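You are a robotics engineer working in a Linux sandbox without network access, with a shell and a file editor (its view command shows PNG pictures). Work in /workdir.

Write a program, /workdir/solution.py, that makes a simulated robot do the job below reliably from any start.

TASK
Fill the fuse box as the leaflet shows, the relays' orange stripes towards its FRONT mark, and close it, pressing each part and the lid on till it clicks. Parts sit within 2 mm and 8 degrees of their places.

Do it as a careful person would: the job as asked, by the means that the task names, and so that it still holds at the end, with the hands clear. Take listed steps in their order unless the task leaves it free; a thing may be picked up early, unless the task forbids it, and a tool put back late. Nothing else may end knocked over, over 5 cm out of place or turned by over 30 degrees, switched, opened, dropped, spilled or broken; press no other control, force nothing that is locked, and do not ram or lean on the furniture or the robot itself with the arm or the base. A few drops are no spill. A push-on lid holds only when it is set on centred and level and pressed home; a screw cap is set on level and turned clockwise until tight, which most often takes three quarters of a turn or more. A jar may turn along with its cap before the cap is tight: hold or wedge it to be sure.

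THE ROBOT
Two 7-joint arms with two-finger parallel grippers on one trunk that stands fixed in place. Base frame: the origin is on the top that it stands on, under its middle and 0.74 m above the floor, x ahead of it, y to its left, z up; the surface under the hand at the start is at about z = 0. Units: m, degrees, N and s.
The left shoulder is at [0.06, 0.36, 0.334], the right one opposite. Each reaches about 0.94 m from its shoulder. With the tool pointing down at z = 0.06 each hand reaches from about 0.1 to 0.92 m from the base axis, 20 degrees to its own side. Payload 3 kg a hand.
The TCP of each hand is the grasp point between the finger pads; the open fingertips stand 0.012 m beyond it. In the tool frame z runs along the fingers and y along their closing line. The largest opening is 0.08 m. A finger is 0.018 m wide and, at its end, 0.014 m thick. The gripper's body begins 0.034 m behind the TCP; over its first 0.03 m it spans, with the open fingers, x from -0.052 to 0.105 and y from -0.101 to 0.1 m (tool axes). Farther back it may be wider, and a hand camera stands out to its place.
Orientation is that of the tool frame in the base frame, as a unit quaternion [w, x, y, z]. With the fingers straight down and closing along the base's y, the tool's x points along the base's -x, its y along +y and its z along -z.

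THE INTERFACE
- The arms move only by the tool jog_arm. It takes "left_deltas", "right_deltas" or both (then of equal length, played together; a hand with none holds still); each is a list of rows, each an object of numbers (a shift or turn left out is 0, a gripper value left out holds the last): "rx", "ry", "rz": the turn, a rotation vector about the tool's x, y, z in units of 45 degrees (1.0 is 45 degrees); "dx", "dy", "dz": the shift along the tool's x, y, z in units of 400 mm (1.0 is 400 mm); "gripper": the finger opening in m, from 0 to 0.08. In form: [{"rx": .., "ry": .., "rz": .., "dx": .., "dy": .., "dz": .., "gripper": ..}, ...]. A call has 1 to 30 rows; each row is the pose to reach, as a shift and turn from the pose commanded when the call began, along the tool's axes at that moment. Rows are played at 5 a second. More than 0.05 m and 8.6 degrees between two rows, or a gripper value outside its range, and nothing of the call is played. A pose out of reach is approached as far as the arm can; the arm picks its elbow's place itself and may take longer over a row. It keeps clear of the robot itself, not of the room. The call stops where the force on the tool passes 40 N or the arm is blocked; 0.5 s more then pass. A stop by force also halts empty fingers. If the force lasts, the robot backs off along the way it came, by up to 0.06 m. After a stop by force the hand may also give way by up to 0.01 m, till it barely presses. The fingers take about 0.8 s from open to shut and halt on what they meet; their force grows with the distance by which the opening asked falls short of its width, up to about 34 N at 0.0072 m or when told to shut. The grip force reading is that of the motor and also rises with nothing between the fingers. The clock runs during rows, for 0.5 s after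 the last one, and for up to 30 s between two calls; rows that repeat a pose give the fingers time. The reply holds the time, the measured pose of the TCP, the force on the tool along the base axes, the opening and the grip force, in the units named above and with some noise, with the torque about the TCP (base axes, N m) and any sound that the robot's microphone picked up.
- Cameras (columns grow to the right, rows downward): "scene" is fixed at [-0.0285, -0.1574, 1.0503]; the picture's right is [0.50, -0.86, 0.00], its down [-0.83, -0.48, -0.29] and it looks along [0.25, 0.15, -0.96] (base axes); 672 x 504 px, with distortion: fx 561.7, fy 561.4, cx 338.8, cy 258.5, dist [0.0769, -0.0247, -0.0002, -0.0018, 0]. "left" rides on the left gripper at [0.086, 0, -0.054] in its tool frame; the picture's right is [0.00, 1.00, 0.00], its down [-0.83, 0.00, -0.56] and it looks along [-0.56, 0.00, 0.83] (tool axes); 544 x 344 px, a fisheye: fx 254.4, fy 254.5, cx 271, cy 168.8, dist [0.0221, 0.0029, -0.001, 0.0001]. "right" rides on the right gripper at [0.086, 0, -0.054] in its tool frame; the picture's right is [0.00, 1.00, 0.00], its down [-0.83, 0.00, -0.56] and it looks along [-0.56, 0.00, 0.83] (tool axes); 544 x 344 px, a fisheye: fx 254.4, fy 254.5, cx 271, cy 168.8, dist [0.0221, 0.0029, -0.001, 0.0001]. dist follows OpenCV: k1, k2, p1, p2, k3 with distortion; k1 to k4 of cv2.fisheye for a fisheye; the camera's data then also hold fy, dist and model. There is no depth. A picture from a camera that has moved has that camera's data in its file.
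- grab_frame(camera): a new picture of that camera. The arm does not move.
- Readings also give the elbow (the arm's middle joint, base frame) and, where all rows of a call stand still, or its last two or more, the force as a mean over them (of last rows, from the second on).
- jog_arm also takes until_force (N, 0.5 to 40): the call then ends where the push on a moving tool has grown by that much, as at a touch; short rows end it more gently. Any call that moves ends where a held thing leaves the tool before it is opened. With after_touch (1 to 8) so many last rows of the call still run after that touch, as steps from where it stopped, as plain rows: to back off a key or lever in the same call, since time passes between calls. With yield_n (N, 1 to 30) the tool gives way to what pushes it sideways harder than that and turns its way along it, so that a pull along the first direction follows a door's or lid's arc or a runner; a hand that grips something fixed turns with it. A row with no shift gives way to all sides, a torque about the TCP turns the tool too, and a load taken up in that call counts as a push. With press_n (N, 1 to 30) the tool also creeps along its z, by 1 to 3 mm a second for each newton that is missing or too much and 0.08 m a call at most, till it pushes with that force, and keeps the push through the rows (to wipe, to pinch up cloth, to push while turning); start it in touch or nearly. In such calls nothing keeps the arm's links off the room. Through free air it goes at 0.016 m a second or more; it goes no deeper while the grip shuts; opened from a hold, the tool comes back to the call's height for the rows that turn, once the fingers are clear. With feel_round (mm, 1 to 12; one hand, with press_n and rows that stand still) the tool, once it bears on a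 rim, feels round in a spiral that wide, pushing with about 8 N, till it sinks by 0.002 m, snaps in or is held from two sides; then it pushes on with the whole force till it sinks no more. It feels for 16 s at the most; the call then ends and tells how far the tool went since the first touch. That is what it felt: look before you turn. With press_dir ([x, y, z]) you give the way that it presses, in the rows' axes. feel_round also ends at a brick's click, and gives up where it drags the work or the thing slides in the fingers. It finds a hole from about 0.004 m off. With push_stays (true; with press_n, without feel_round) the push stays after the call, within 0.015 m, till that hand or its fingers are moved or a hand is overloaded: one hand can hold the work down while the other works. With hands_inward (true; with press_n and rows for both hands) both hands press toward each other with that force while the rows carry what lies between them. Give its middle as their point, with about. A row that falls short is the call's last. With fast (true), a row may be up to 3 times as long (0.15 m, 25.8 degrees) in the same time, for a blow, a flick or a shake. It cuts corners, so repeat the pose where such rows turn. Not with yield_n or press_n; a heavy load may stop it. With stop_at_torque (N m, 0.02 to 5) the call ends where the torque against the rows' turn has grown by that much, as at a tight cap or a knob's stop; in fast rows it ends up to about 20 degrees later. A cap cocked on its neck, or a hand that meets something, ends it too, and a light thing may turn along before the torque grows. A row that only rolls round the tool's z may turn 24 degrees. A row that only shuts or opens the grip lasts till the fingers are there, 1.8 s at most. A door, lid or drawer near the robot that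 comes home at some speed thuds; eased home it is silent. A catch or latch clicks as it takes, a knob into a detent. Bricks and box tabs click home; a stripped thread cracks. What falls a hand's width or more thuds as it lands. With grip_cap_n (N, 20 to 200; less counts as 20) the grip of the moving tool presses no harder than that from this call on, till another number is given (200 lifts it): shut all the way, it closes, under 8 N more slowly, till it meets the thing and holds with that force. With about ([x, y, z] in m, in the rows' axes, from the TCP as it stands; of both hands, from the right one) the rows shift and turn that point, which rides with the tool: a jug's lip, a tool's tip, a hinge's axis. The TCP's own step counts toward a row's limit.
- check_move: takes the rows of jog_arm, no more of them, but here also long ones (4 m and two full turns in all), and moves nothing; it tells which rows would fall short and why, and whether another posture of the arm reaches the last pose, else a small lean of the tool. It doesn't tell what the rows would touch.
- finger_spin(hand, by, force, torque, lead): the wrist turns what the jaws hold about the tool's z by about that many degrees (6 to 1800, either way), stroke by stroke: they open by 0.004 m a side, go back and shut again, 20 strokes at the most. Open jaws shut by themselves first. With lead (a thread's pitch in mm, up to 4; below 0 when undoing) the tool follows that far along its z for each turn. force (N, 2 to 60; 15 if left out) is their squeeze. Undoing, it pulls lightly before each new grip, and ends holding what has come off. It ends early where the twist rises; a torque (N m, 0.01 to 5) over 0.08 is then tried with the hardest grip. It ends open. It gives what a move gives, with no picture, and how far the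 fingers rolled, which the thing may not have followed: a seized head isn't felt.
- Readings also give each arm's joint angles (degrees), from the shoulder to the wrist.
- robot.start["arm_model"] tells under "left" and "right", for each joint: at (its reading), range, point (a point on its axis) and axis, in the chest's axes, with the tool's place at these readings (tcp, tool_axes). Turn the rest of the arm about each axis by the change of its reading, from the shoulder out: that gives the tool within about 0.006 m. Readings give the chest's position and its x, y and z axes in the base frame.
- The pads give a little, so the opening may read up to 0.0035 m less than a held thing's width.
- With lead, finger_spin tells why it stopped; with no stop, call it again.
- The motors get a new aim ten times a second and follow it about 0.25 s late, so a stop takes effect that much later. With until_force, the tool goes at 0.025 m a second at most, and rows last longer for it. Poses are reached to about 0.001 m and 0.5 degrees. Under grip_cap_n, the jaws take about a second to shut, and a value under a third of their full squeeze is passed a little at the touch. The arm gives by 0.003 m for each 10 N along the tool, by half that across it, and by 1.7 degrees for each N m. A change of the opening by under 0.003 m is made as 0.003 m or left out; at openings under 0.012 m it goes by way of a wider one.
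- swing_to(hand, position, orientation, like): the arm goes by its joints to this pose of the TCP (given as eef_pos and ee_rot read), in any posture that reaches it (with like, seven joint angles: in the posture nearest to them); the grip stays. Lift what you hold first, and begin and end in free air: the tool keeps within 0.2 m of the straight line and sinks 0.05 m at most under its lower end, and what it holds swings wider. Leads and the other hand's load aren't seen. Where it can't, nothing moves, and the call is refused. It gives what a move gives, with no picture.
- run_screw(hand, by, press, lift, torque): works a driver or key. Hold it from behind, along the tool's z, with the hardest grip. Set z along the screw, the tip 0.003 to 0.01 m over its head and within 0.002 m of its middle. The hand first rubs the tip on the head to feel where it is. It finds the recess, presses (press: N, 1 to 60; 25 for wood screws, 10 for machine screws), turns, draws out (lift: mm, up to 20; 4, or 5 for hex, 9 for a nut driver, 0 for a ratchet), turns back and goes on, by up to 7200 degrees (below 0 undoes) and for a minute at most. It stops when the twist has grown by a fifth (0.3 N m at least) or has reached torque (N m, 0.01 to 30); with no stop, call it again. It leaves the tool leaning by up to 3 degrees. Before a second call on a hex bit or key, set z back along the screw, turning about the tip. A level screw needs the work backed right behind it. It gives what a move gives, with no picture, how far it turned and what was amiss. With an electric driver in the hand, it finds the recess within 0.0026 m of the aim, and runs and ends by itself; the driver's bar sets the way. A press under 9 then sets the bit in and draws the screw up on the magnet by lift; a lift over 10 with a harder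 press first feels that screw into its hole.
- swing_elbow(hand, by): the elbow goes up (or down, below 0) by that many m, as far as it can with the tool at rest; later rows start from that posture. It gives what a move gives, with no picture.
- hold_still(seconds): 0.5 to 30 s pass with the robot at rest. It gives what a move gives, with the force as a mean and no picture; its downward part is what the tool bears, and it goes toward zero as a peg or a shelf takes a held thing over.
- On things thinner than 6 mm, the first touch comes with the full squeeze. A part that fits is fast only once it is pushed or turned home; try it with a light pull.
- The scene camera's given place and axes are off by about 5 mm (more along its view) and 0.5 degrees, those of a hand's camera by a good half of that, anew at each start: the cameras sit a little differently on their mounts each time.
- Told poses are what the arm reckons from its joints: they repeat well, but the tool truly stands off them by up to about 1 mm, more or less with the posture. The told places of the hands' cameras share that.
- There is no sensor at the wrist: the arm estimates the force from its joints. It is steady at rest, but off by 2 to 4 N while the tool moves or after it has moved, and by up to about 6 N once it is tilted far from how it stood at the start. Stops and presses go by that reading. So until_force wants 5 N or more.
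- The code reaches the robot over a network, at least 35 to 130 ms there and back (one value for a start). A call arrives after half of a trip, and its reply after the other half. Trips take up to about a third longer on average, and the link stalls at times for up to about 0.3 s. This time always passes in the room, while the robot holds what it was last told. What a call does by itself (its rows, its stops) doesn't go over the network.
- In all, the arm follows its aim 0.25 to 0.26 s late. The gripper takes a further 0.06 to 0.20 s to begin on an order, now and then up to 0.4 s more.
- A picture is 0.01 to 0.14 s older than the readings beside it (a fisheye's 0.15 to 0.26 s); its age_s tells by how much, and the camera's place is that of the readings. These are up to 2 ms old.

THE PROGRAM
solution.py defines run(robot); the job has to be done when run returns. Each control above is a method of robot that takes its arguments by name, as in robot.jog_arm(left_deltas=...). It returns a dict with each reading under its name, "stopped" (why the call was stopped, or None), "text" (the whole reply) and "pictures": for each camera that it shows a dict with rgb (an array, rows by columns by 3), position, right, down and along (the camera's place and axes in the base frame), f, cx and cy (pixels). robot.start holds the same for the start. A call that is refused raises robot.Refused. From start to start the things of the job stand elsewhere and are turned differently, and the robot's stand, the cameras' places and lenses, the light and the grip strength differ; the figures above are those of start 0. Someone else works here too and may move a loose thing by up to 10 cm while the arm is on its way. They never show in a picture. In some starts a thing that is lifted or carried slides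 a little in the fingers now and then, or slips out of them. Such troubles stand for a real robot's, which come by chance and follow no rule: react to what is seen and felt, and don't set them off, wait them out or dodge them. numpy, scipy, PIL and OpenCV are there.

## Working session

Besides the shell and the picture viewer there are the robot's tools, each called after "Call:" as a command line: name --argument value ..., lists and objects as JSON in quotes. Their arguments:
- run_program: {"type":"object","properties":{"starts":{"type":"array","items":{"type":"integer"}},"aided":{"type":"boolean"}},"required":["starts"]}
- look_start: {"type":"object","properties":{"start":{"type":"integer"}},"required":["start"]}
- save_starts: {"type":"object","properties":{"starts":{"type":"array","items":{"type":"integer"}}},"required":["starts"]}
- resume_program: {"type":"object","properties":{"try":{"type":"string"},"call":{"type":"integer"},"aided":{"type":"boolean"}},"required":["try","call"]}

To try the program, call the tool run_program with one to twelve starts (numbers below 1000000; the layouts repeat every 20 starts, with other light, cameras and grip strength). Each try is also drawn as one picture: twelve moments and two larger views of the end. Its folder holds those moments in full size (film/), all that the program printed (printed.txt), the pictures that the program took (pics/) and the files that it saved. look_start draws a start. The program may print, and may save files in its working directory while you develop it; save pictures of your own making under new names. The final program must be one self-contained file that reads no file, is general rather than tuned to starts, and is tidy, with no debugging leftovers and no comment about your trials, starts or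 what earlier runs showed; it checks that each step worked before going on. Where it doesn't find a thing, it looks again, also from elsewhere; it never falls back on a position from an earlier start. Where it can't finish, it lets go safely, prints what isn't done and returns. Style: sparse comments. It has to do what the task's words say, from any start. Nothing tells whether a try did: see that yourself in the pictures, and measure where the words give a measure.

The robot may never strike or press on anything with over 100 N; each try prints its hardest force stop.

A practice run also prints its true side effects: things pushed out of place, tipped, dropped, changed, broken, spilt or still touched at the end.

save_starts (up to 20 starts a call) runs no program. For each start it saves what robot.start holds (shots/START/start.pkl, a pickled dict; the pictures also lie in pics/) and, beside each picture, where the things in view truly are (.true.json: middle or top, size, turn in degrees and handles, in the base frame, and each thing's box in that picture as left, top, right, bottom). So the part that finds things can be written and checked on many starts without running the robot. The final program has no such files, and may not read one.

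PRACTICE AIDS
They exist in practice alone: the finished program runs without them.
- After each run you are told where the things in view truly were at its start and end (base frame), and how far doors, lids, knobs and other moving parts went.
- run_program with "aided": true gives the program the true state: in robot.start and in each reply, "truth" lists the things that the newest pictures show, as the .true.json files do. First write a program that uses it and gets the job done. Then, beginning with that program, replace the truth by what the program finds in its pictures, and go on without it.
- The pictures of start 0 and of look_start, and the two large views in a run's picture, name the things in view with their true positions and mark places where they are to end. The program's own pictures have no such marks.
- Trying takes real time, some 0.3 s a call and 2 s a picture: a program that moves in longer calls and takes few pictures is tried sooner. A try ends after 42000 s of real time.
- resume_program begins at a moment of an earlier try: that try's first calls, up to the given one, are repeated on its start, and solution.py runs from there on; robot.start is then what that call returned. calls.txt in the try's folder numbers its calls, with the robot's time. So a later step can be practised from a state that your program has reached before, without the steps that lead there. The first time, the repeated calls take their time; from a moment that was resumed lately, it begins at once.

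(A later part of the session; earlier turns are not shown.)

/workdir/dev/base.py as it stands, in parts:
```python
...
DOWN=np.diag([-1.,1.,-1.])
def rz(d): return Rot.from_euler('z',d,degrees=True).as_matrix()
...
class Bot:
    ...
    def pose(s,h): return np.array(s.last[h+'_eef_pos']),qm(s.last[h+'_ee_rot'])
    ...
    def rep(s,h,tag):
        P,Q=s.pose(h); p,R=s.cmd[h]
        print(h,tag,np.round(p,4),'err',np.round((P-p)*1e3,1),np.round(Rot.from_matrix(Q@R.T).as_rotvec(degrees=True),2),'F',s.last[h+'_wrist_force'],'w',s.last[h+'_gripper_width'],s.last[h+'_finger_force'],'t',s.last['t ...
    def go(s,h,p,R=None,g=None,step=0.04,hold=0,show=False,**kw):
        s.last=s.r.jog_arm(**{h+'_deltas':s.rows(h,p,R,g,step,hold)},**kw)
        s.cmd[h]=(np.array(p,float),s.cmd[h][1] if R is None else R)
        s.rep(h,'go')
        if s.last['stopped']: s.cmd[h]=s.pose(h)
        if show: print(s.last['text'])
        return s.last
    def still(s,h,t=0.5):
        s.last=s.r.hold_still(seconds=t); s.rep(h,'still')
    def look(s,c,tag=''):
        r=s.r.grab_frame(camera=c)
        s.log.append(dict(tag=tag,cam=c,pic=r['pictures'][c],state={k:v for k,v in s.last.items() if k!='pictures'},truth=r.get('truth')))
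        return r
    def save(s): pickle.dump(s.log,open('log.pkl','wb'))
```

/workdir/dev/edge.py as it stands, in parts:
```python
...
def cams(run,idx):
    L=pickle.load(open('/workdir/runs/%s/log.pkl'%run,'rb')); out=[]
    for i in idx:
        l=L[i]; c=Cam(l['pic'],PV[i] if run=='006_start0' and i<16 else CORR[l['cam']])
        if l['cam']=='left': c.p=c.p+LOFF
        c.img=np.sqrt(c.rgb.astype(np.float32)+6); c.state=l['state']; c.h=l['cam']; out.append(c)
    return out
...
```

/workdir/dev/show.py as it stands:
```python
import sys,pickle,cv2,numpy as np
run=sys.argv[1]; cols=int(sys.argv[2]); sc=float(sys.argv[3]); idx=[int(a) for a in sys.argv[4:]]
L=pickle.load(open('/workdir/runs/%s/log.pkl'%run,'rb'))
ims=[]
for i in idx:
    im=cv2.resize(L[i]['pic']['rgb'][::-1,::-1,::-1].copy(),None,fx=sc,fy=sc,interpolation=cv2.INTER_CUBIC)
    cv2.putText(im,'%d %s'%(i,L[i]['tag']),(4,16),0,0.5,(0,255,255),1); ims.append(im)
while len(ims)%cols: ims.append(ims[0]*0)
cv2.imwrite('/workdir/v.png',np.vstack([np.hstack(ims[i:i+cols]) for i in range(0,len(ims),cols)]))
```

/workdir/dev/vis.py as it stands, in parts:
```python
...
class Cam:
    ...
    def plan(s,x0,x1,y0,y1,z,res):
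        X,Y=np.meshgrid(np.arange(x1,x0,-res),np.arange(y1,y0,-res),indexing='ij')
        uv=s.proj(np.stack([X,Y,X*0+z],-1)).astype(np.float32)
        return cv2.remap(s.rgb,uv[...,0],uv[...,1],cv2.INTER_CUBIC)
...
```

```bash
cd /workdir && python - <<'E'
s=open('dev/base.py').read()
s=s.replace("""        if s.last['stopped']: s.cmd[h]=s.pose(h)""","""        if s.last['stopped'] or (np.linalg.norm(s.pose(h)[0]-s.cmd[h][0])>0.002 and np.linalg.norm(s.last[h+'_wrist_force'])<5): s.cmd[h]=s.pose(h)""")
s=s.replace("print(h,tag,np.round(p,4)","print(h[0],np.round(P*1e3,1)").replace(",'t',s.last['time_s'],s.last['stopped'],",",(s.last['stopped'] or '')[:70],").replace(",'J',np.round(s.last[h+'_joint angles']).astype(int))",")")
open('dev/base.py','w').write(s)
E
cp dev/base.py solution.py; cat >> solution.py <<'E'
def run(robot):
    b=Bot(robot)
    def fine(h,p,R):
        p=np.array(p); t=p.copy()
        for i in range(3):
            b.go(h,t,R,hold=1)
            e=p-b.pose(h)[0]
            if np.abs(e[:2]).max()<0.0003: break
            t=b.cmd[h][0]+e
    def txt(r): print('   >>',[l for l in r['text'].split('\n') if not l.startswith(('left_','right_','chest','time')) and 'allow' not in l])
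    h='right'; R=DOWN
    for y in (0.0038,0.0308):
        p=np.array([0.218,y,0.078])
        fine(h,p,R); p=b.cmd[h][0]
        for i in range(3,16):
            r=b.go(h,p-[0,0,0.0012*i],R,hold=1)
            if r[h+'_wrist_force'][2]>35 or r['stopped'] or 'snap' in r['text']: break
        b.go(h,p+[0,0,0.02],R)
    r=b.look(h); print([(t['name'],t['centre']) for t in r['truth'] if 'blade' in t['name'] and t['centre'][2]>0.04])
    b.go(h,[0.4,-0.3,0.3],R)
    h='left'; R=rz(-90)@DOWN
    b.go(h,[0.41,0.1,0.2],R,g=0.035)
    b.go(h,[0.4099,-0.0107,0.09],R); b.look(h,'lidpre')
    fine(h,[0.4099,-0.0107,0.0545],R)
    b.go(h,b.cmd[h][0],R,g=0.0,hold=2); b.look(h,'lidgrip')
    b.go(h,[0.4099,-0.0107,0.125],R,step=0.02); b.look(h,'lidheld')
    b.go(h,[0.2549,-0.0107,0.125],R)
    fine(h,[0.2549,-0.0107,0.099],R); b.look(h,'lidhover'); p=b.cmd[h][0]
    for i in range(2,20):
        r=b.go(h,p-[0,0,0.0015*i],R,hold=1)
        if r[h+'_wrist_force'][2]>33 or r['stopped']: break
    b.look(h,'lidpressed')
    b.go(h,b.pose(h)[0]+[0,0,0.002],R)
    b.go(h,b.cmd[h][0],R,g=0.035,hold=2)
    b.go(h,[0.2549,-0.0107,0.15],R); r=b.look(h,'lidafter')
    r=robot.grab_frame(camera='scene'); print([t for t in r['truth'] if 'lid' in t['name']])
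    b.save()
E
```

```text
(no output)
```

Call:
resume_program --try "runs/009_start0" --call 111 --aided true

```text
start 0: the program ran to its end; ended at 199 s after 61 calls; force stops 0; side effects: none; picture: runs/010_start0/film.png
truly, at the start (base frame, m): black cube relay middle [0.297, 0.225, 0.031], turned -90.0 degrees; grey cube relay middle [0.367, 0.225, 0.031], turned -90.0 degrees; black cube relay middle [0.227, 0.225, 0.031], turned -90.0 degrees; blue micro relay middle [0.367, 0.158, 0.031], turned -90.0 degrees; white micro relay middle [0.227, 0.158, 0.031], turned -90.0 degrees; blue micro relay middle [0.297, 0.158, 0.031], turned -90.0 degrees; green cartridge fuse middle [0.414, -0.212, 0.018], turned -162.0 degrees; pink cartridge fuse middle [0.382, -0.17, 0.023], turned -90.0 degrees; yellow cartridge fuse middle [0.432, -0.238, 0.023], turned -90.0 degrees; blue cartridge fuse middle [0.382, -0.26, 0.023], turned -90.0 degrees; red cartridge fuse middle [0.396, -0.234, 0.018], turned -63.0 degrees; red blade fuse middle [0.302, -0.198, 0.023], turned -90.0 degrees; blue blade fuse middle [0.227, -0.234, 0.023], turned -90.0 degrees; orange blade fuse middle [0.302, -0.27, 0.023], turned -90.0 degrees; yellow blade fuse middle [0.227, -0.162, 0.023], turned -90.0 degrees; red blade fuse middle [0.227, -0.27, 0.023], turned -90.0 degrees
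truly, at the end (base frame, m): black cube relay middle [0.297, 0.225, 0.031], turned -90.0 degrees; grey cube relay middle [0.367, 0.225, 0.031], turned -90.0 degrees; blue micro relay middle [0.367, 0.158, 0.031], turned -90.0 degrees; white micro relay middle [0.227, 0.158, 0.031], turned -90.0 degrees; blue micro relay middle [0.297, 0.158, 0.031], turned -90.0 degrees; green cartridge fuse middle [0.414, -0.212, 0.018], turned -162.0 degrees; pink cartridge fuse middle [0.382, -0.17, 0.023], turned -90.0 degrees; yellow cartridge fuse middle [0.432, -0.238, 0.023], turned -90.0 degrees; blue cartridge fuse middle [0.382, -0.26, 0.023], turned -90.0 degrees; red cartridge fuse middle [0.396, -0.234, 0.018], turned -63.0 degrees; red blade fuse middle [0.218, -0.024, 0.049], turned -90.0 degrees; blue blade fuse middle [0.227, -0.234, 0.023], turned -90.0 degrees; orange blade fuse middle [0.218, 0.03, 0.049], turned -90.0 degrees; yellow blade fuse middle [0.218, 0.003, 0.051], turned -90.0 degrees; red blade fuse middle [0.227, -0.27, 0.023], turned -90.0 degrees; green blade fuse middle [0.218, -0.051, 0.049], turned -90.0 degrees
 1.2] w 0.0346 0.1  []
l [410.1 -10.4  54.4] err [ 0.2  0.3 -0.1] [ 0.08 -0.08 -0.  ] F [-2.3, -1.5, 1.4] w 0.0136 34.4  []
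l [409.6 -10.7 125.4] err [-0.3  0.   0.4] [ 0.08 -0.08 -0.  ] F [-1.3, 0.5, -1.3] w 0.0136 33.9  []
l [254.5 -10.3 125. ] err [-0.4  0.4  0. ] [-0.08 -0.08 -0.16] F [0.0, -0.4, 0.6] w 0.0136 34.0  []
l [254.6 -10.5  98.8] err [-0.3  0.2 -0.2] [-0.08 -0.08 -0.16] F [-0.3, -1.1, -1.7] w 0.0136 34.1  []
l [255.  -11.3  99.2] err [-0.2 -0.4 -0. ] [ 0.  0. -0.] F [-0.9, -1.3, -1.5] w 0.0136 34.2  []
l [254.6 -10.4  99.1] err [-0.5 -0.1  0.1] [ 0.  0. -0.] F [-1.2, -0.2, -2.7] w 0.0136 34.2  []
l [254.9 -10.3  95.7] err [-0.2 -0.  -0.3] [ 0.  0. -0.] F [-1.1, -0.4, -1.3] w 0.0136 34.0  []
l [255.  -10.2  94.2] err [-0.1  0.1 -0.3] [ 0.  0. -0.] F [-1.5, 0.0, -1.4] w 0.0136 33.8  []
l [255.  -10.3  92.8] err [-0.1 -0.  -0.2] [ 0.  0. -0.] F [-1.5, 0.2, -1.3] w 0.0136 33.5  []
l [255.1 -10.3  91.5] err [-0. -0. -0.] [-0.08 -0.08 -0.16] F [-1.5, 1.2, -0.2] w 0.0136 34.8  []
l [254.8 -10.2  90.4] err [-0.3  0.1  0.4] [-0.08 -0.08 -0.  ] F [-2.8, 1.1, -0.9] w 0.0136 34.2  []
l [255.1 -10.3  89.4] err [-0.  -0.   0.9] [ 0.   -0.16 -0.16] F [-3.3, 1.0, 0.3] w 0.0136 34.0  []
l [255.1 -10.4  89.3] err [-0.  -0.1  2.3] [ 0.08 -0.08 -0.16] F [-4.1, 2.4, 5.6] w 0.0136 34.5  []
l [255.1 -10.4  89.3] err [-0.  -0.1  3.8] [ 0.08 -0.08 -0.  ] F [-4.7, 3.2, 8.7] w 0.0136 34.1  []
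l [255.2 -10.5  89.3] err [ 0.1 -0.2  5.3] [ 0.08 -0.08 -0.  ] F [-5.7, 4.8, 14.5] w 0.0136 34.1  []
l [255.2 -10.6  89.3] err [ 0.1 -0.3  6.8] [ 0.24 -0.08 -0.  ] F [-6.3, 6.0, 17.3] w 0.0136 33.9  []
l [255.2 -10.7  89.3] err [ 0.1 -0.4  8.3] [ 0.24 -0.08 -0.  ] F [-7.3, 7.8, 22.9] w 0.0136 34.6  []
l [255.3 -10.8  89. ] err [ 0.2 -0.5  9.5] [ 0.24 -0.08 -0.  ] F [-7.7, 7.7, 25.2] w 0.0136 34.3  []
l [255.4 -11.   88.2] err [ 0.3 -0.7 10.2] [ 0.08 -0.24 -0.  ] F [-5.8, 5.6, 27.2] w 0.0136 34.1  []
l [255.2 -11.4  87. ] err [ 0.1 -1.1 10.5] [ 0.08 -0.24  0.16] F [-5.8, 5.9, 27.9] w 0.0136 33.9  []
l [255.3 -11.5  86.8] err [ 0.2 -1.2 11.8] [ 0.08 -0.24 -0.  ] F [-6.4, 7.4, 30.6] w 0.0136 33.7  []
l [255.3 -11.6  86.7] err [ 0.2 -1.3 13.2] [ 0.08 -0.24 -0.  ] F [-7.5, 9.5, 36.5] w 0.0136 34.2  []
l [255.1 -11.7  88.3] err [-0.2 -0.1 -0.4] [ 0.  0. -0.] F [-1.5, -0.6, -0.4] w 0.0136 34.3  []
l [255.1 -11.6  88.3] err [-0.2  0.  -0.4] [ 0.  0. -0.] F [-1.3, -0.5, 0.9] w 0.0346 0.0  []
l [254.6 -10.3 149.7] err [-0.3  0.4 -0.3] [ 0.  0. -0.] F [-0.2, -1.2, -0.5] w 0.0346 0.2  []
[]
```

```bash
cd /workdir && head -36 runs/010_start0/printed.txt; grep -n -i "heard" runs/010_start0/printed.txt; python dev/show.py 010_start0 2 1.5 1 3 4 5 6 0; cat runs/010_start0/pics/*scene.true.json 2>/dev/null | head -c 600
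```

```text
r [217.7   4.3  78.2] err [-0.3  0.5  0.2] [ 0.23  0.23 -0.11] F [0.8, -3.0, 0.5] w 0.0 26.3  []
r [218.2   3.5  78.4] err [-0.1  0.2  0.6] [ 0.23  0.23 -0.11] F [0.1, -1.5, -0.2] w 0.0 26.7  []
r [218.    3.4  74.4] err [-0.3  0.1  0.2] [ 0.23  0.23 -0.11] F [-0.5, -0.5, -1.0] w 0.0 26.4  []
r [218.    3.5  73.7] err [-0.3  0.2  0.7] [ 0.23  0.23 -0.11] F [0.6, 0.0, 0.1] w 0.0 26.1  []
r [218.    3.5  72.7] err [-0.3  0.2  0.9] [ 0.23  0.23 -0.11] F [-1.0, 0.1, 1.3] w 0.0 26.5  []
r [218.    3.6  72.5] err [-0.3  0.3  1.9] [ 0.23  0.23 -0.11] F [-2.0, -0.6, 6.4] w 0.0 26.5  []
r [218.1   3.8  72.4] err [-0.2  0.5  3. ] [ 0.34  0.11 -0.11] F [-2.6, -0.8, 9.7] w 0.0 26.5  []
r [218.5   4.3  72.2] err [0.2 1.  4. ] [ 0.34  0.23 -0.11] F [-2.4, 0.2, 10.9] w 0.0 26.5  ['heard: snap']
r [218.8   3.   97.6] err [ 0.5 -0.3 -0.2] [ 0.23  0.23 -0.11] F [-2.0, 0.4, 0.7] w 0.0 26.5  []
r [217.6  31.3  78.6] err [-0.4  0.5  0.6] [ 0.23  0.23 -0.11] F [-3.2, -1.0, 0.7] w 0.0 26.3  []
r [218.5  30.4  77.3] err [ 0.1  0.1 -0.1] [ 0.23  0.23 -0.11] F [-1.2, 0.3, -0.1] w 0.0 26.8  []
r [217.9  31.3  78.3] err [0.  0.6 0.2] [ 0.23  0.23 -0.11] F [-1.7, -0.5, -0.9] w 0.0 27.1  []
r [217.8  31.2  75.1] err [-0.1  0.5  0.6] [ 0.23  0.23 -0.11] F [-1.3, -1.4, -1.1] w 0.0 26.6  []
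r [218.   31.1  74.3] err [0.1 0.4 1. ] [ 0.23  0.23 -0.11] F [-1.0, -0.1, 0.5] w 0.0 26.5  []
r [217.7  31.3  72.9] err [-0.2  0.6  0.8] [ 0.23  0.23 -0.11] F [-2.0, -1.7, 1.8] w 0.0 26.6  []
r [217.8  31.6  72.8] err [-0.1  0.9  1.9] [ 0.23  0.23 -0.11] F [-3.4, -1.8, 6.1] w 0.0 26.7  []
r [217.8  31.8  72.7] err [-0.1  1.1  3. ] [ 0.23  0.23 -0.11] F [-3.9, -2.4, 8.9] w 0.0 26.5  []
r [217.8  31.7  72.9] err [-0.1  1.   4.4] [ 0.23  0.23 -0.11] F [-3.5, -3.0, 13.5] w 0.0 26.5  []
r [217.9  31.6  72.8] err [0.  0.9 5.5] [ 0.34  0.23 -0.11] F [-5.2, -1.5, 16.6] w 0.0 26.5  []
r [217.9  31.7  72.8] err [0.  1.  6.7] [ 0.23  0.23 -0.23] F [-4.9, -4.2, 20.0] w 0.0 26.0  []
r [217.9  31.7  72.7] err [0.  1.  7.8] [ 0.34  0.23 -0.11] F [-6.4, -2.8, 23.2] w 0.0 26.6  []
r [218.   31.7  72.7] err [0.1 1.  9. ] [ 0.34  0.23 -0.11] F [-7.0, -3.3, 26.2] w 0.0 26.2  []
r [218.1  31.8  70.6] err [0.2 1.1 8.1] [ 0.34  0.23 -0.11] F [-7.3, -5.2, 27.1] w 0.0 26.5  ['heard: snap']
r [218.3  30.4  97.8] err [ 0.4 -0.3 -0.3] [ 0.23  0.23 -0.11] F [-1.3, -0.6, -0.4] w 0.0 26.5  []
[('red blade fuse', [0.218, -0.024, 0.049]), ('orange blade fuse', [0.218, 0.03, 0.049]), ('yellow blade fuse', [0.218, 0.003, 0.051])]
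r [ 401.4 -299.5  299.1] err [ 1.4  0.5 -0.9] [0.46 0.34 0.  ] F [-1.0, -0.4, -0.6] w 0.0 26.4  []
l [410.3  99.5 199.5] err [ 0.3 -0.5 -0.5] [ 0.24 -0.08 -0.32] F [-0.3, -0.3, 0.1] w 0.0346 0.0  []
l [409.5 -11.   90.3] err [-0.4 -0.3  0.3] [ 0.32  0.   -0.  ] F [-2.1, -0.1, 0.7] w 0.0346 0.1  []
l [410.1 -10.5  54.5] err [0.2 0.2 0. ] [ 0.08 -0.08 -0.  ] F [-2.3, -1.6, 1.2] w 0.0346 0.1  []
l [410.1 -10.4  54.4] err [ 0.2  0.3 -0.1] [ 0.08 -0.08 -0.  ] F [-2.3, -1.5, 1.4] w 0.0136 34.4  []
l [409.6 -10.7 125.4] err [-0.3  0.   0.4] [ 0.08 -0.08 -0.  ] F [-1.3, 0.5, -1.3] w 0.0136 33.9  []
l [254.5 -10.3 125. ] err [-0.4  0.4  0. ] [-0.08 -0.08 -0.16] F [0.0, -0.4, 0.6] w 0.0136 34.0  []
l [254.6 -10.5  98.8] err [-0.3  0.2 -0.2] [-0.08 -0.08 -0.16] F [-0.3, -1.1, -1.7] w 0.0136 34.1  []
l [255.  -11.3  99.2] err [-0.2 -0.4 -0. ] [ 0.  0. -0.] F [-0.9, -1.3, -1.5] w 0.0136 34.2  []
l [254.6 -10.4  99.1] err [-0.5 -0.1  0.1] [ 0.  0. -0.] F [-1.2, -0.2, -2.7] w 0.0136 34.2  []
l [254.9 -10.3  95.7] err [-0.2 -0.  -0.3] [ 0.  0. -0.] F [-1.1, -0.4, -1.3] w 0.0136 34.0  []
8:r [218.5   4.3  72.2] err [0.2 1.  4. ] [ 0.34  0.23 -0.11] F [-2.4, 0.2, 10.9] w 0.0 26.5  ['heard: snap']
23:r [218.1  31.8  70.6] err [0.2 1.1 8.1] [ 0.34  0.23 -0.11] F [-7.3, -5.2, 27.1] w 0.0 26.5  ['heard: snap']
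```

View /workdir/v.png

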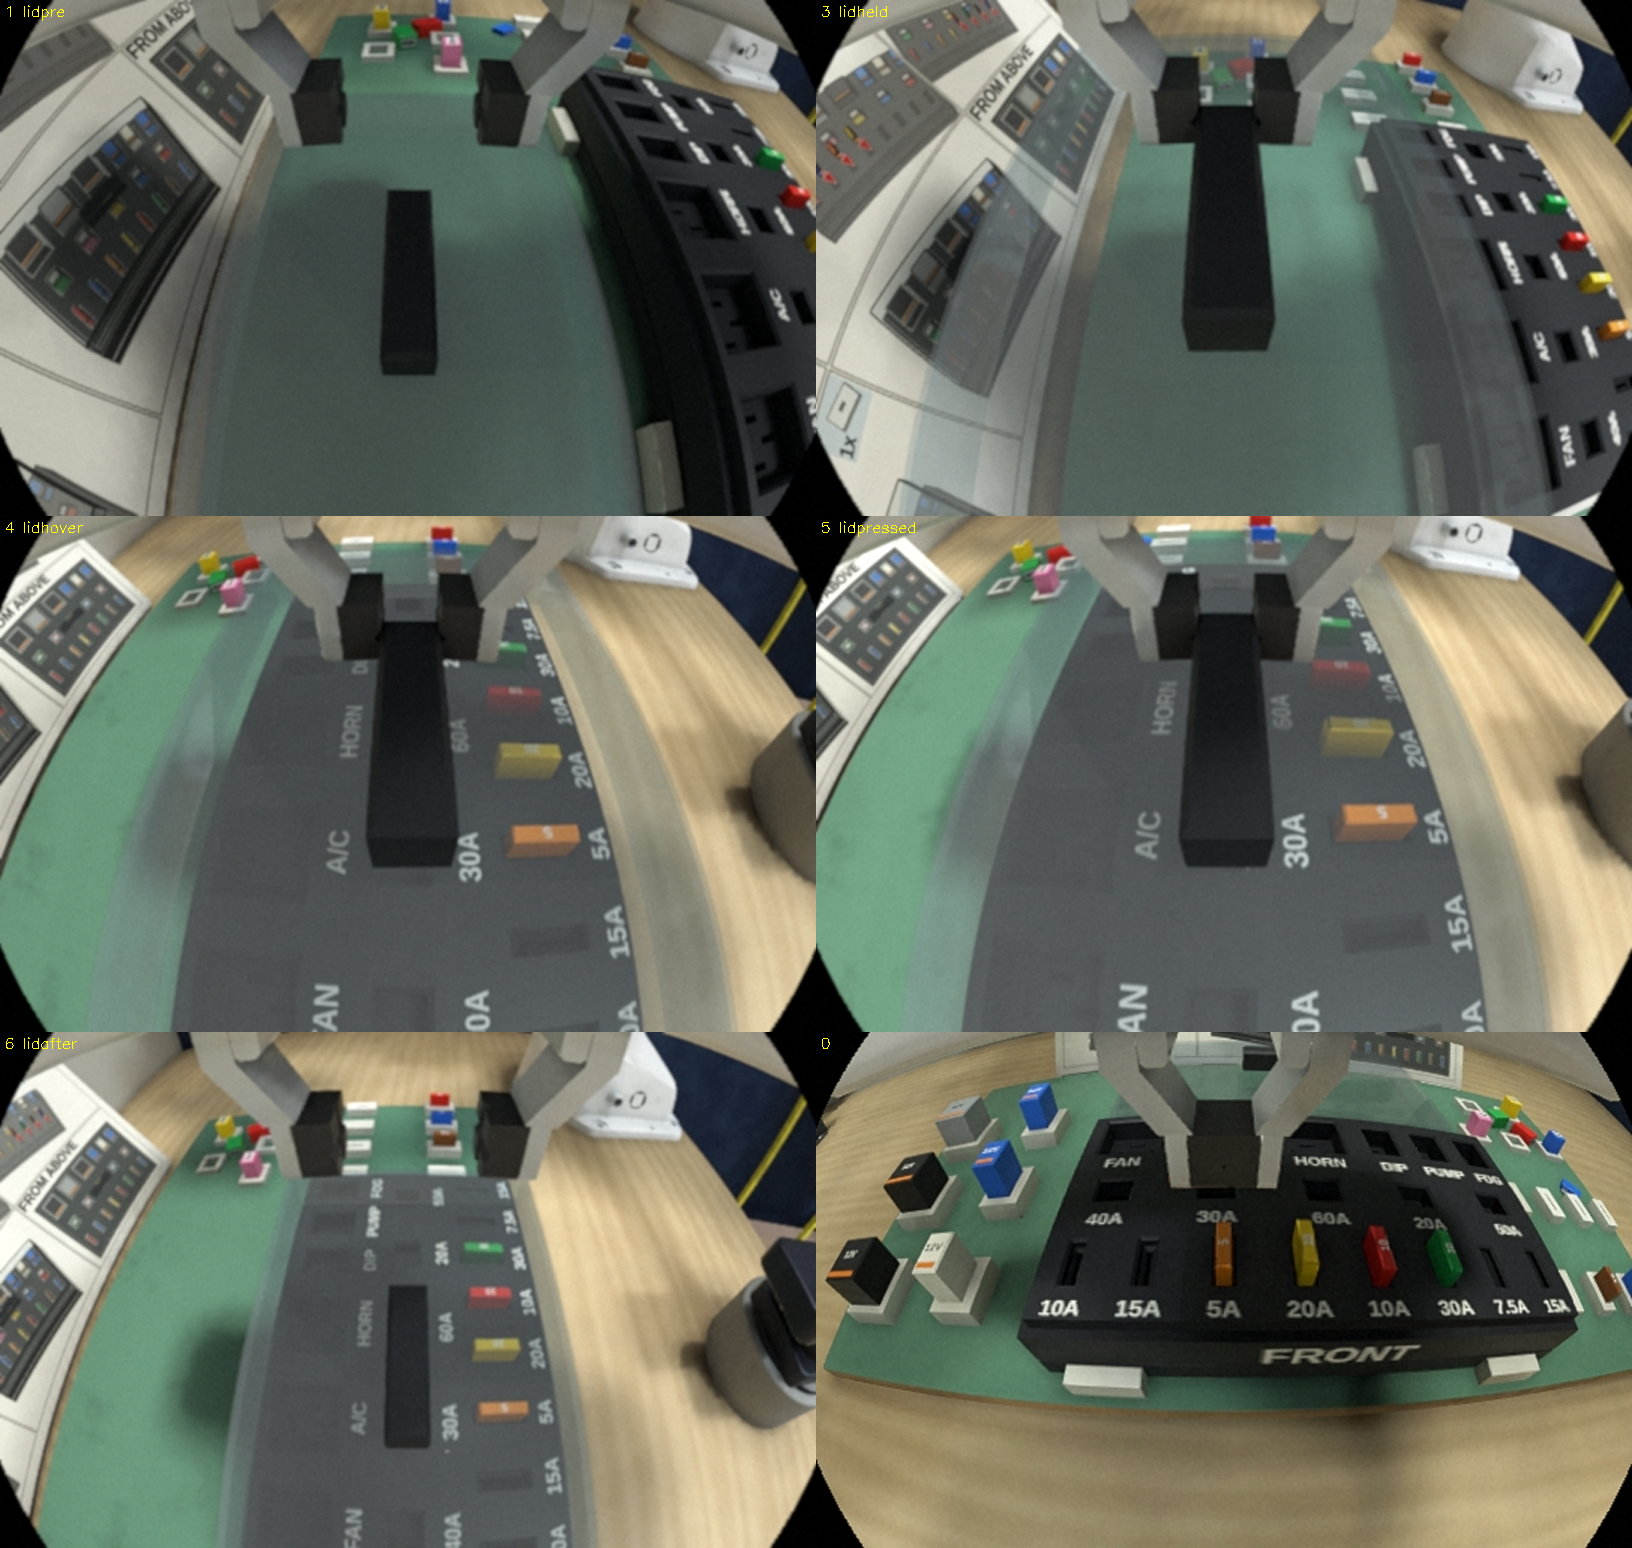

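```bash
cd /workdir && cat > t.py <<'E'
from dev.edge import *
L=pickle.load(open('runs/010_start0/log.pkl','rb'))
for l in L: print(l['tag'],[(t['centre'],t['yaw'],t['tilt'],t['foot_top_z']) for t in l['truth'] if 'lid' in t['name']])
C=cams('006_start0',[9,10,7,13,14,2])
ims=[]
for P in ([.2164,.0033,.05],[.2544,-.0102,.05],[.2955,-.048,.05]):
  row=[]
  for c in C:
    im=c.plan(P[0]-.016,P[0]+.016,P[1]-.012,P[1]+.012,0.05,0.0001).astype(np.float32).mean(-1)
    lo,hi=np.percentile(im,[1,90]); row.append(np.clip((im-lo)/(hi-lo+1)*200,0,255).astype(np.uint8)[:320,:240])
  ims.append(np.hstack(row))
print([c.p for c in C])
save(np.vstack(ims))
E
python t.py
```

```text
 []
lidpre []
lidgrip []
lidheld []
lidhover []
lidpressed []
lidafter []
[array([ 0.21, -0.  ,  0.17]), array([ 0.27, -0.  ,  0.17]), array([ 0.21, -0.06,  0.17]), array([ 0.2 , -0.02,  0.15]), array([0.2 , 0.02, 0.15]), array([ 0.28, -0.08,  0.18])]
```

View /workdir/v.png

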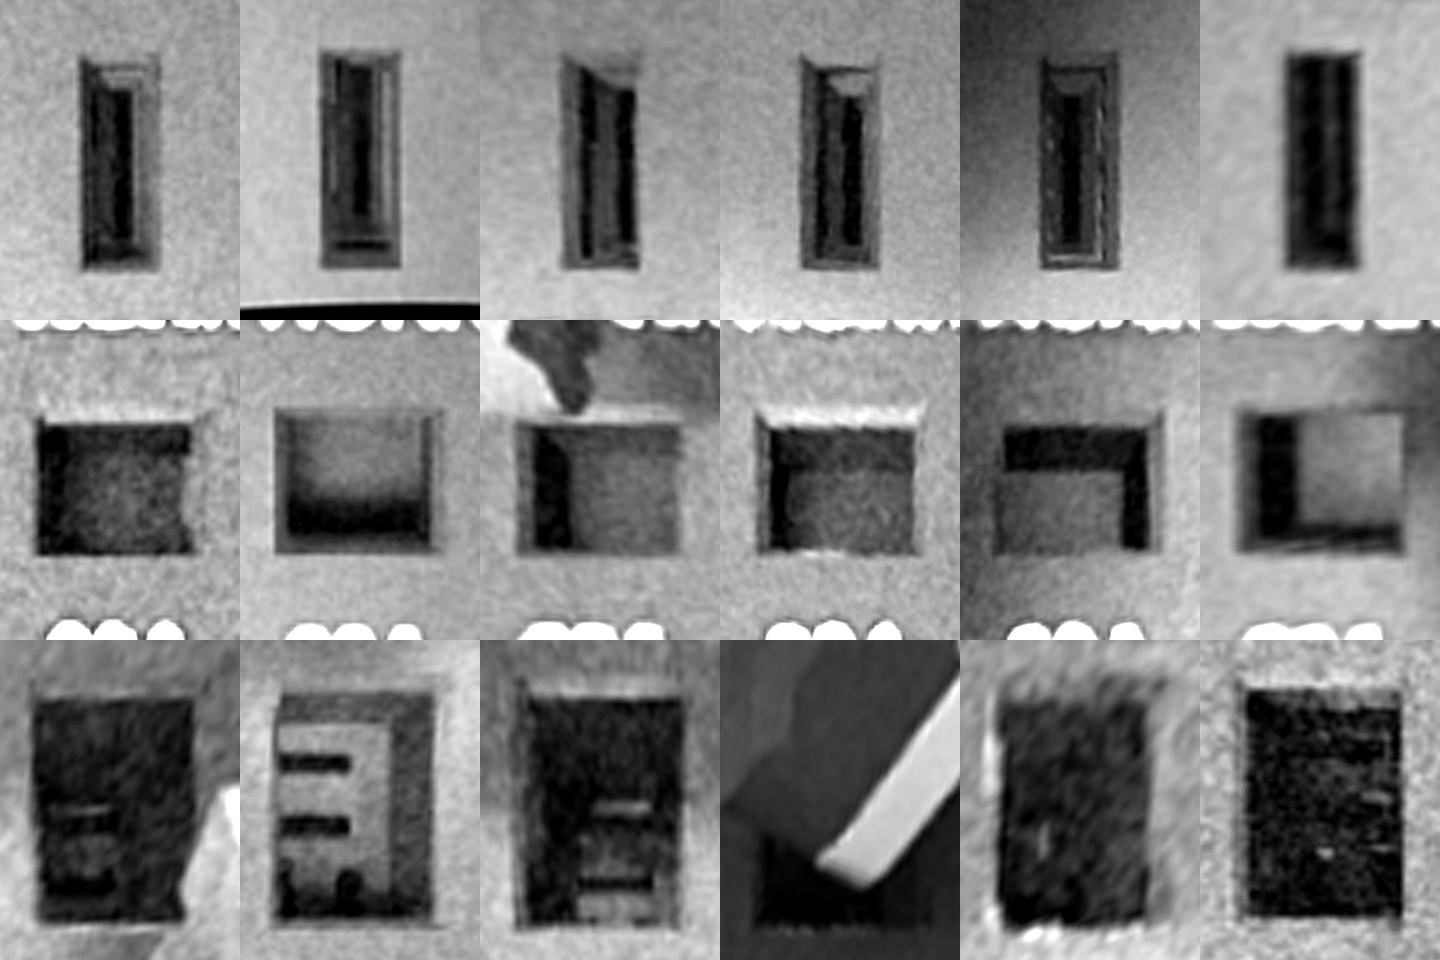

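```bash
cd /workdir && tail -3 runs/010_start0/calls.txt; grep -n "" runs/010_start0/calls.txt | sed -n '118,124p'; cp dev/base.py solution.py; cat >> solution.py <<'E'
def run(robot):
    b=Bot(robot)
    def txt(r): print('   >>',[l for l in r['text'].split('\n') if not l.startswith(('left_','right_','chest','time')) and 'allow' not in l])
    h='left'; R=rz(-90)@DOWN
    b.go(h,[0.2549,-0.0107,0.105],R,g=0,hold=2); p=b.cmd[h][0]
    for i in range(2,16):
        r=b.go(h,p-[0,0,0.0015*i],R,hold=1)
        if r[h+'_wrist_force'][2]>36 or r['stopped']: break
    b.still(h,2)
    b.go(h,[0.2549,-0.0107,0.12],R)
    for x,y in((0.2549,0.07),(0.2549,-0.09)):
        b.go(h,[x,y,0.12],R)
        b.go(h,[x,y,0.092],R); p=b.cmd[h][0]
        for i in range(2,16):
            r=b.go(h,p-[0,0,0.002*i],R,hold=1)
            if r[h+'_wrist_force'][2]>33 or r['stopped']: break
        b.go(h,[x,y,0.12],R)
    b.go(h,[0.2549,0.19,0.12],R,g=0.08); b.go(h,[0.2549,0.15,0.06],R);b.look(h)
    b.go(h,[0.32,0.15,0.06],R);b.look(h)
    b.save()
E
```

```text
170 198.5 s jog_arm
171 198.6 s grab_frame
172 198.6 s grab_frame
118:118 146.8 s jog_arm
119:119 147.8 s jog_arm
120:120 148.7 s jog_arm
121:121 149.7 s jog_arm
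122:122 150.7 s jog_arm
123:123 151.7 s jog_arm
124:124 152.7 s jog_arm
```

Call:
resume_program --try "runs/010_start0" --call 170 --aided true

```text
start 0: the program ran to its end; ended at 243 s after 42 calls; force stops 2, the hardest at 62 N; side effects: fb micro2 is still touched; picture: runs/011_start0/film.png
truly, at the start (base frame, m): black cube relay middle [0.297, 0.225, 0.031], turned -90.0 degrees; grey cube relay middle [0.367, 0.225, 0.031], turned -90.0 degrees; black cube relay middle [0.227, 0.225, 0.031], turned -90.0 degrees; blue micro relay middle [0.367, 0.158, 0.031], turned -90.0 degrees; white micro relay middle [0.227, 0.158, 0.031], turned -90.0 degrees; blue micro relay middle [0.297, 0.158, 0.031], turned -90.0 degrees; green cartridge fuse middle [0.414, -0.212, 0.018], turned -162.0 degrees; pink cartridge fuse middle [0.382, -0.17, 0.023], turned -90.0 degrees; yellow cartridge fuse middle [0.432, -0.238, 0.023], turned -90.0 degrees; blue cartridge fuse middle [0.382, -0.26, 0.023], turned -90.0 degrees; red cartridge fuse middle [0.396, -0.234, 0.018], turned -63.0 degrees; red blade fuse middle [0.302, -0.198, 0.023], turned -90.0 degrees; blue blade fuse middle [0.227, -0.234, 0.023], turned -90.0 degrees; orange blade fuse middle [0.302, -0.27, 0.023], turned -90.0 degrees; yellow blade fuse middle [0.227, -0.162, 0.023], turned -90.0 degrees; red blade fuse middle [0.227, -0.27, 0.023], turned -90.0 degrees
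truly, at the end (base frame, m): black cube relay middle [0.297, 0.225, 0.031], turned -90.0 degrees; grey cube relay middle [0.367, 0.225, 0.031], turned -90.0 degrees; black cube relay middle [0.227, 0.225, 0.031], turned -90.0 degrees; blue micro relay middle [0.367, 0.158, 0.031], turned -90.0 degrees; white micro relay middle [0.227, 0.158, 0.031], turned -90.0 degrees; blue micro relay middle [0.297, 0.157, 0.031], turned -92.0 degrees; green cartridge fuse middle [0.414, -0.212, 0.018], turned -162.0 degrees; pink cartridge fuse middle [0.382, -0.17, 0.023], turned -90.0 degrees; yellow cartridge fuse middle [0.432, -0.238, 0.023], turned -90.0 degrees; blue cartridge fuse middle [0.382, -0.26, 0.023], turned -90.0 degrees; red cartridge fuse middle [0.396, -0.234, 0.018], turned -63.0 degrees; red blade fuse middle [0.219, -0.024, 0.049], turned -90.0 degrees; blue blade fuse middle [0.227, -0.234, 0.023], turned -90.0 degrees; orange blade fuse middle [0.219, 0.03, 0.049], turned -90.0 degrees; yellow blade fuse middle [0.219, 0.003, 0.051], turned -90.0 degrees; red blade fuse middle [0.227, -0.27, 0.023], turned -90.0 degrees
0] w 0.0 0.0  []
l [254.9  69.8  92.2] err [ 0.  -0.2  0.2] [-0.08 -0.24 -0.  ] F [-0.8, -1.1, 0.8] w 0.0 0.0  []
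l [254.7  70.   88. ] err [-0.2  0.   0. ] [-0.08 -0.08 -0.  ] F [-0.7, -1.5, 0.8] w 0.0 0.1  []
l [255.4  70.5  85.9] err [ 0.5  0.5 -0.1] [-0.08 -0.24 -0.  ] F [-0.1, -1.6, 1.2] w 0.0 0.1  []
l [255.6  70.6  84. ] err [0.7 0.6 0. ] [-0.08 -0.24 -0.  ] F [-0.8, -1.2, 0.9] w 0.0 0.0  []
l [255.4  70.4  82.4] err [0.5 0.4 0.4] [-0.16 -0.16 -0.  ] F [-1.4, -0.5, 4.0] w 0.0 0.0  []
l [255.4  70.4  82.3] err [0.5 0.4 2.3] [-0.32 -0.16 -0.  ] F [-2.4, 1.7, 11.3] w 0.0 0.1  []
l [255.4  70.4  82.2] err [0.5 0.4 4.2] [-0.32 -0.16 -0.  ] F [-2.9, 2.7, 14.6] w 0.0 0.1  []
l [255.5  70.3  82.2] err [0.6 0.3 6.2] [-0.41 -0.24 -0.  ] F [-3.9, 4.5, 21.0] w 0.0 0.0  []
l [255.5  70.3  82.1] err [0.6 0.3 8.1] [-0.49 -0.16 -0.16] F [-5.1, 6.5, 27.5] w 0.0 0.1  []
l [255.6  70.3  82. ] err [ 0.7  0.3 10. ] [-0.65 -0.32 -0.  ] F [-3.3, 10.1, 34.0] w 0.0 0.1  []
l [254.7  70.2 119.8] err [-0.2  0.2 -0.2] [-0.16 -0.16 -0.  ] F [0.1, -1.4, 0.0] w 0.0 0.1  []
l [254.6 -90.  119.6] err [-0.3  0.  -0.4] [ 0.08 -0.08 -0.  ] F [0.1, -1.1, 1.2] w 0.0 0.1  []
l [254.9 -90.1  91.9] err [ 0.  -0.1 -0.1] [-0.08 -0.24 -0.  ] F [-0.3, -1.1, 1.1] w 0.0 0.0  []
l [254.8 -90.   87.4] err [-0.1  0.  -0.6] [-0.08 -0.08 -0.  ] F [-0.5, -1.5, 1.5] w 0.0 0.0  []
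l [254.9 -90.1  87.3] err [ 0.  -0.1  1.3] [-0.16 -0.16 -0.  ] F [-1.2, -0.1, 6.0] w 0.0 0.1  []
l [255.  -90.1  87.2] err [ 0.1 -0.1  3.2] [-0.16 -0.16 -0.  ] F [-1.9, 1.3, 9.0] w 0.0 0.0  []
l [255.  -90.2  87.2] err [ 0.1 -0.2  5.2] [-0.16 -0.16 -0.  ] F [-3.0, 3.1, 14.2] w 0.0 0.1  []
l [255.  -90.5  87.1] err [ 0.1 -0.5  7.1] [-0.32 -0.16 -0.  ] F [-3.7, 4.3, 19.1] w 0.0 0.1  []
l [255.  -90.7  87.3] err [ 0.1 -0.7  9.3] [-0.16 -0.16 -0.  ] F [-4.6, 6.4, 24.7] w 0.0 0.0  []
l [255.  -90.6  87.3] err [ 0.1 -0.6 11.3] [-0.32 -0.32 -0.  ] F [-4.0, 6.8, 28.8] w 0.0 0.0  []
l [255.  -90.7  87.2] err [ 0.1 -0.7 13.2] [-0.32 -0.32 -0.  ] F [-5.0, 8.1, 34.0] w 0.0 0.1  []
l [254.9 -88.9 119.8] err [ 0.   1.1 -0.2] [-0.24 -0.08 -0.  ] F [0.2, -0.5, -0.3] w 0.0 0.0  []
l [254.9 186.1 118.9] err [ 0.  -3.9 -1.1] [-0.24 -0.08 -0.  ] F [-0.1, -0.5, 1.2] w 0.0798 0.1  []
l [255.4 150.1  61.4] err [0.5 0.1 1.4] [ 0.32 -0.16  0.16] F [-0.3, 0.6, 5.1] w 0.0797 0.1  []
l [286.4 149.2  61.1] err [-33.6  -0.8   1.1] [ 0.08  0.24 -0.  ] F [-1.5, -1.3, 3.1] w 0.0799 0.3 stopped in row 2 (left hand): the force on the tool passed its limit a []
```

```bash
cd /workdir && cat runs/011_start0/printed.txt | sed -e 's/\[ *[-0-9.]* *[-0-9.]* *[-0-9.]* *\] F/F/' | head -60; python dev/show.py 011_start0 2 1.6 0 1
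```

```text
l [255.2 -10.7 105.1] err [0.3 0.  0.1] F [-0.2, 0.0, 1.0] w 0.0 26.3  []
l [254.9 -10.9 102.3] err [ 0.  -0.2  0.3] F [-0.6, 0.0, 1.5] w 0.0 26.6  []
l [255.1 -10.9 100.6] err [ 0.2 -0.2  0.1] F [-0.1, 0.4, 1.1] w 0.0 26.5  []
l [255.  -10.9 100.2] err [ 0.1 -0.2  1.2] F [0.5, -0.5, 1.5] w 0.0 26.4  []
l [255.  -10.9 100.1] err [ 0.1 -0.2  2.6] F [-0.5, 1.1, 7.8] w 0.0 26.8  []
l [255.1 -11.  100.1] err [ 0.2 -0.3  4.1] F [-1.5, 2.9, 13.3] w 0.0 26.4  []
l [254.8 -10.9 100.2] err [-0.1 -0.2  5.7] F [-1.9, 3.7, 16.0] w 0.0 26.8  []
l [254.8 -11.  100.2] err [-0.1 -0.3  7.2] F [-2.9, 5.6, 21.7] w 0.0 26.5  []
l [254.9 -11.  100.2] err [ 0.  -0.3  8.7] F [-3.3, 6.5, 24.4] w 0.0 26.4  []
l [254.9 -11.1 100.2] err [ 0.  -0.4 10.2] F [-4.3, 8.0, 30.0] w 0.0 26.4  []
l [255.  -11.2 100.2] err [ 0.1 -0.5 11.7] F [-4.8, 9.2, 32.6] w 0.0 26.5  []
l [255.  -11.3 100.2] err [ 0.1 -0.6 13.2] F [-4.7, 5.4, 24.1] w 0.0 0.1 stopped in row 2 (left hand): the force on the tool passed its limit a []
l [254.9 -11.1 100.3] err [-0.1  0.2  0.1] F [0.3, -1.1, 0.7] w 0.0 0.3  []
l [254.6 -10.2 120. ] err [-0.3  0.5  0. ] F [0.2, -1.4, 0.0] w 0.0 0.0  []
l [255.   70.4 120.1] err [0.1 0.4 0.1] F [-1.1, -3.0, 1.0] w 0.0 0.0  []
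l [254.9  69.8  92.2] err [ 0.  -0.2  0.2] F [-0.8, -1.1, 0.8] w 0.0 0.0  []
l [254.7  70.   88. ] err [-0.2  0.   0. ] F [-0.7, -1.5, 0.8] w 0.0 0.1  []
l [255.4  70.5  85.9] err [ 0.5  0.5 -0.1] F [-0.1, -1.6, 1.2] w 0.0 0.1  []
l [255.6  70.6  84. ] err [0.7 0.6 0. ] F [-0.8, -1.2, 0.9] w 0.0 0.0  []
l [255.4  70.4  82.4] err [0.5 0.4 0.4] F [-1.4, -0.5, 4.0] w 0.0 0.0  []
l [255.4  70.4  82.3] err [0.5 0.4 2.3] F [-2.4, 1.7, 11.3] w 0.0 0.1  []
l [255.4  70.4  82.2] err [0.5 0.4 4.2] F [-2.9, 2.7, 14.6] w 0.0 0.1  []
l [255.5  70.3  82.2] err [0.6 0.3 6.2] F [-3.9, 4.5, 21.0] w 0.0 0.0  []
l [255.5  70.3  82.1] err [0.6 0.3 8.1] F [-5.1, 6.5, 27.5] w 0.0 0.1  []
l [255.6  70.3  82. ] err [ 0.7  0.3 10. ] F [-3.3, 10.1, 34.0] w 0.0 0.1  []
l [254.7  70.2 119.8] err [-0.2  0.2 -0.2] F [0.1, -1.4, 0.0] w 0.0 0.1  []
l [254.6 -90.  119.6] err [-0.3  0.  -0.4] F [0.1, -1.1, 1.2] w 0.0 0.1  []
l [254.9 -90.1  91.9] err [ 0.  -0.1 -0.1] F [-0.3, -1.1, 1.1] w 0.0 0.0  []
l [254.8 -90.   87.4] err [-0.1  0.  -0.6] F [-0.5, -1.5, 1.5] w 0.0 0.0  []
l [254.9 -90.1  87.3] err [ 0.  -0.1  1.3] F [-1.2, -0.1, 6.0] w 0.0 0.1  []
l [255.  -90.1  87.2] err [ 0.1 -0.1  3.2] F [-1.9, 1.3, 9.0] w 0.0 0.0  []
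l [255.  -90.2  87.2] err [ 0.1 -0.2  5.2] F [-3.0, 3.1, 14.2] w 0.0 0.1  []
l [255.  -90.5  87.1] err [ 0.1 -0.5  7.1] F [-3.7, 4.3, 19.1] w 0.0 0.1  []
l [255.  -90.7  87.3] err [ 0.1 -0.7  9.3] F [-4.6, 6.4, 24.7] w 0.0 0.0  []
l [255.  -90.6  87.3] err [ 0.1 -0.6 11.3] F [-4.0, 6.8, 28.8] w 0.0 0.0  []
l [255.  -90.7  87.2] err [ 0.1 -0.7 13.2] F [-5.0, 8.1, 34.0] w 0.0 0.1  []
l [254.9 -88.9 119.8] err [ 0.   1.1 -0.2] F [0.2, -0.5, -0.3] w 0.0 0.0  []
l [254.9 186.1 118.9] err [ 0.  -3.9 -1.1] F [-0.1, -0.5, 1.2] w 0.0798 0.1  []
l [255.4 150.1  61.4] err [0.5 0.1 1.4] F [-0.3, 0.6, 5.1] w 0.0797 0.1  []
l [286.4 149.2  61.1] err [-33.6  -0.8   1.1] F [-1.5, -1.3, 3.1] w 0.0799 0.3 stopped in row 2 (left hand): the force on the tool passed its limit a []
```

```bash
cd /workdir && python - <<'E'
import re
on=False
for l in open('runs/008_start0/printed.txt'):
    m=re.match(r"(\w+) go \[(.*?)\] err \[(.*?)\] \[(.*?)\] F \[(.*?)\] w (\S+) (\S+) t (\S+) (.*)",l)
    if not m: continue
    p=[float(a)*1e3 for a in m[2].split()]; e=[float(a) for a in m[3].split()]; F=eval(m[5])
    if p[2]<76 and abs(p[1])<90 and float(m[6])>0.002: print([round(a+b,1) for a,b in zip(p,e)],e,F,m[6],'SNAP' if 'snap' in m[9] else '', 'stop' if 'stopped' in m[9] else '')
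E
```

```text
[296.8, 74.9, 69.3] [0.1, 0.1, 3.4] (0.1, -0.9, -4.0) 0.0271  stop
[296.9, 74.7, 69.2] [0.1, -0.2, 1.4] (-0.5, -0.2, 3.3) 0.0271  
[297.0, 74.7, 69.2] [0.2, -0.2, 2.9] (-1.3, 0.3, 7.3) 0.0271  
[297.1, 74.7, 68.8] [0.3, -0.2, 4.0] (-2.2, 0.9, 11.3) 0.0271  
[297.1, 74.6, 68.1] [0.3, -0.3, 4.8] (-2.1, 1.1, 15.0) 0.0271  
[297.2, 74.4, 67.3] [0.4, -0.5, 5.5] (-2.2, 1.6, 17.4) 0.0271  
[297.1, 74.7, 65.7] [0.3, -0.2, 5.4] (-3.3, 1.4, 18.7) 0.0271  
[297.2, 74.7, 64.5] [0.4, -0.2, 5.7] (-1.8, -1.9, 17.8) 0.0271 SNAP 
[297.2, 74.6, 63.1] [0.4, -0.3, 5.8] (-2.3, -1.7, 18.6) 0.0271  
[297.1, 74.6, 64.1] [-0.1, 0.0, -1.0] (-0.8, -2.2, -3.9) 0.0271  
[296.8, 74.5, 65.1] [-0.4, -0.1, 0.0] (-0.7, -1.7, -0.2) 0.0361  
[296.8, -48.2, 71.4] [0.1, -0.3, 6.4] (0.2, -0.8, 1.0) 0.0216  stop
[296.8, -48.2, 71.3] [0.0, 0.0, 1.4] (-0.6, 0.0, 4.2) 0.0216  
[296.8, -48.1, 70.1] [0.0, 0.1, 1.7] (-1.0, 0.9, 6.4) 0.0216  
[296.7, -48.0, 69.8] [-0.1, 0.2, 2.9] (-0.4, -1.3, 7.9) 0.0216  
[297.1, -48.2, 68.9] [0.3, 0.0, 3.5] (-2.3, 1.2, 10.5) 0.0216  
[297.1, -48.1, 68.5] [0.3, 0.1, 4.6] (-2.1, -0.3, 13.7) 0.0216  
[297.0, -48.2, 67.7] [0.2, 0.0, 5.3] (-3.4, 1.7, 17.3) 0.0216  
[296.9, -48.2, 67.3] [0.1, 0.0, 6.4] (-3.7, 0.8, 20.7) 0.0216  
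[296.9, -48.1, 65.5] [0.1, 0.1, 6.1] (-3.3, 0.9, 18.8) 0.0216  
[296.8, -48.0, 66.2] [-0.1, 0.1, -1.3] (0.4, -4.0, -2.6) 0.0216  
[296.8, -47.8, 65.6] [-0.1, 0.3, -1.9] (-0.8, -1.3, 1.7) 0.0296  
[256.8, 33.4, 73.0] [-0.5, 0.3, 17.6] (-1.6, -0.7, 1.4) 0.0131  stop
[256.8, 33.4, 73.0] [0.0, 0.0, 1.5] (-2.0, -1.5, 4.2) 0.0131  
[256.8, 33.5, 72.5] [0.0, 0.1, 2.5] (-2.0, -1.3, 6.6) 0.0131  
[256.8, 33.4, 71.8] [0.0, 0.0, 3.3] (-3.2, -2.8, 9.1) 0.0131  
[257.1, 33.5, 71.0] [0.3, 0.1, 4.0] (-4.7, -1.4, 10.5) 0.0131  
[256.9, 33.5, 70.5] [0.1, 0.1, 5.0] (-4.2, -0.7, 12.2) 0.0131  
[256.8, 33.6, 69.9] [0.0, 0.2, 5.9] (-4.4, -1.9, 15.0) 0.0131  
[256.9, 33.4, 67.4] [0.1, 0.0, 4.9] (-2.2, 0.0, 13.0) 0.0131  
[256.8, 33.6, 65.9] [0.0, 0.2, 4.9] (-4.7, -1.3, 13.7) 0.0131 SNAP 
[256.4, 33.0, 66.3] [-0.4, -0.6, -1.6] (-1.8, 0.5, -3.8) 0.0131  
[256.4, 33.0, 65.9] [-0.4, -0.6, -2.0] (-1.4, -2.4, 0.3) 0.0221  
[218.9, -50.7, 68.3] [0.1, -0.4, 15.6] (-3.0, -0.4, -0.6) 0.0041  stop
[218.9, -50.7, 68.2] [0.0, 0.0, 1.4] (-4.4, -2.8, 7.2) 0.0041  
[218.9, -50.6, 68.1] [0.0, 0.1, 2.8] (-4.5, -3.7, 11.2) 0.0041  
[218.9, -50.4, 68.0] [0.0, 0.3, 4.2] (-5.2, -6.3, 21.0) 0.0041  
[218.8, -50.2, 68.0] [-0.1, 0.5, 5.7] (-5.8, -8.0, 27.0) 0.0041  
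[218.9, -49.8, 64.5] [0.0, 0.9, 3.7] (-5.6, -6.4, 19.6) 0.0041  
[218.9, -50.0, 64.4] [0.0, 0.7, 5.1] (-4.3, -2.6, 21.3) 0.0041  
[218.9, -49.8, 64.4] [0.0, 0.9, 6.6] (-6.6, -7.7, 27.8) 0.0041  
[218.9, -50.4, 65.2] [0.0, -0.6, -1.2] (-0.4, -0.3, -6.6) 0.0041  
[218.8, -50.5, 64.5] [-0.1, -0.7, -1.9] (-1.8, 1.2, 0.0) 0.0131  
```

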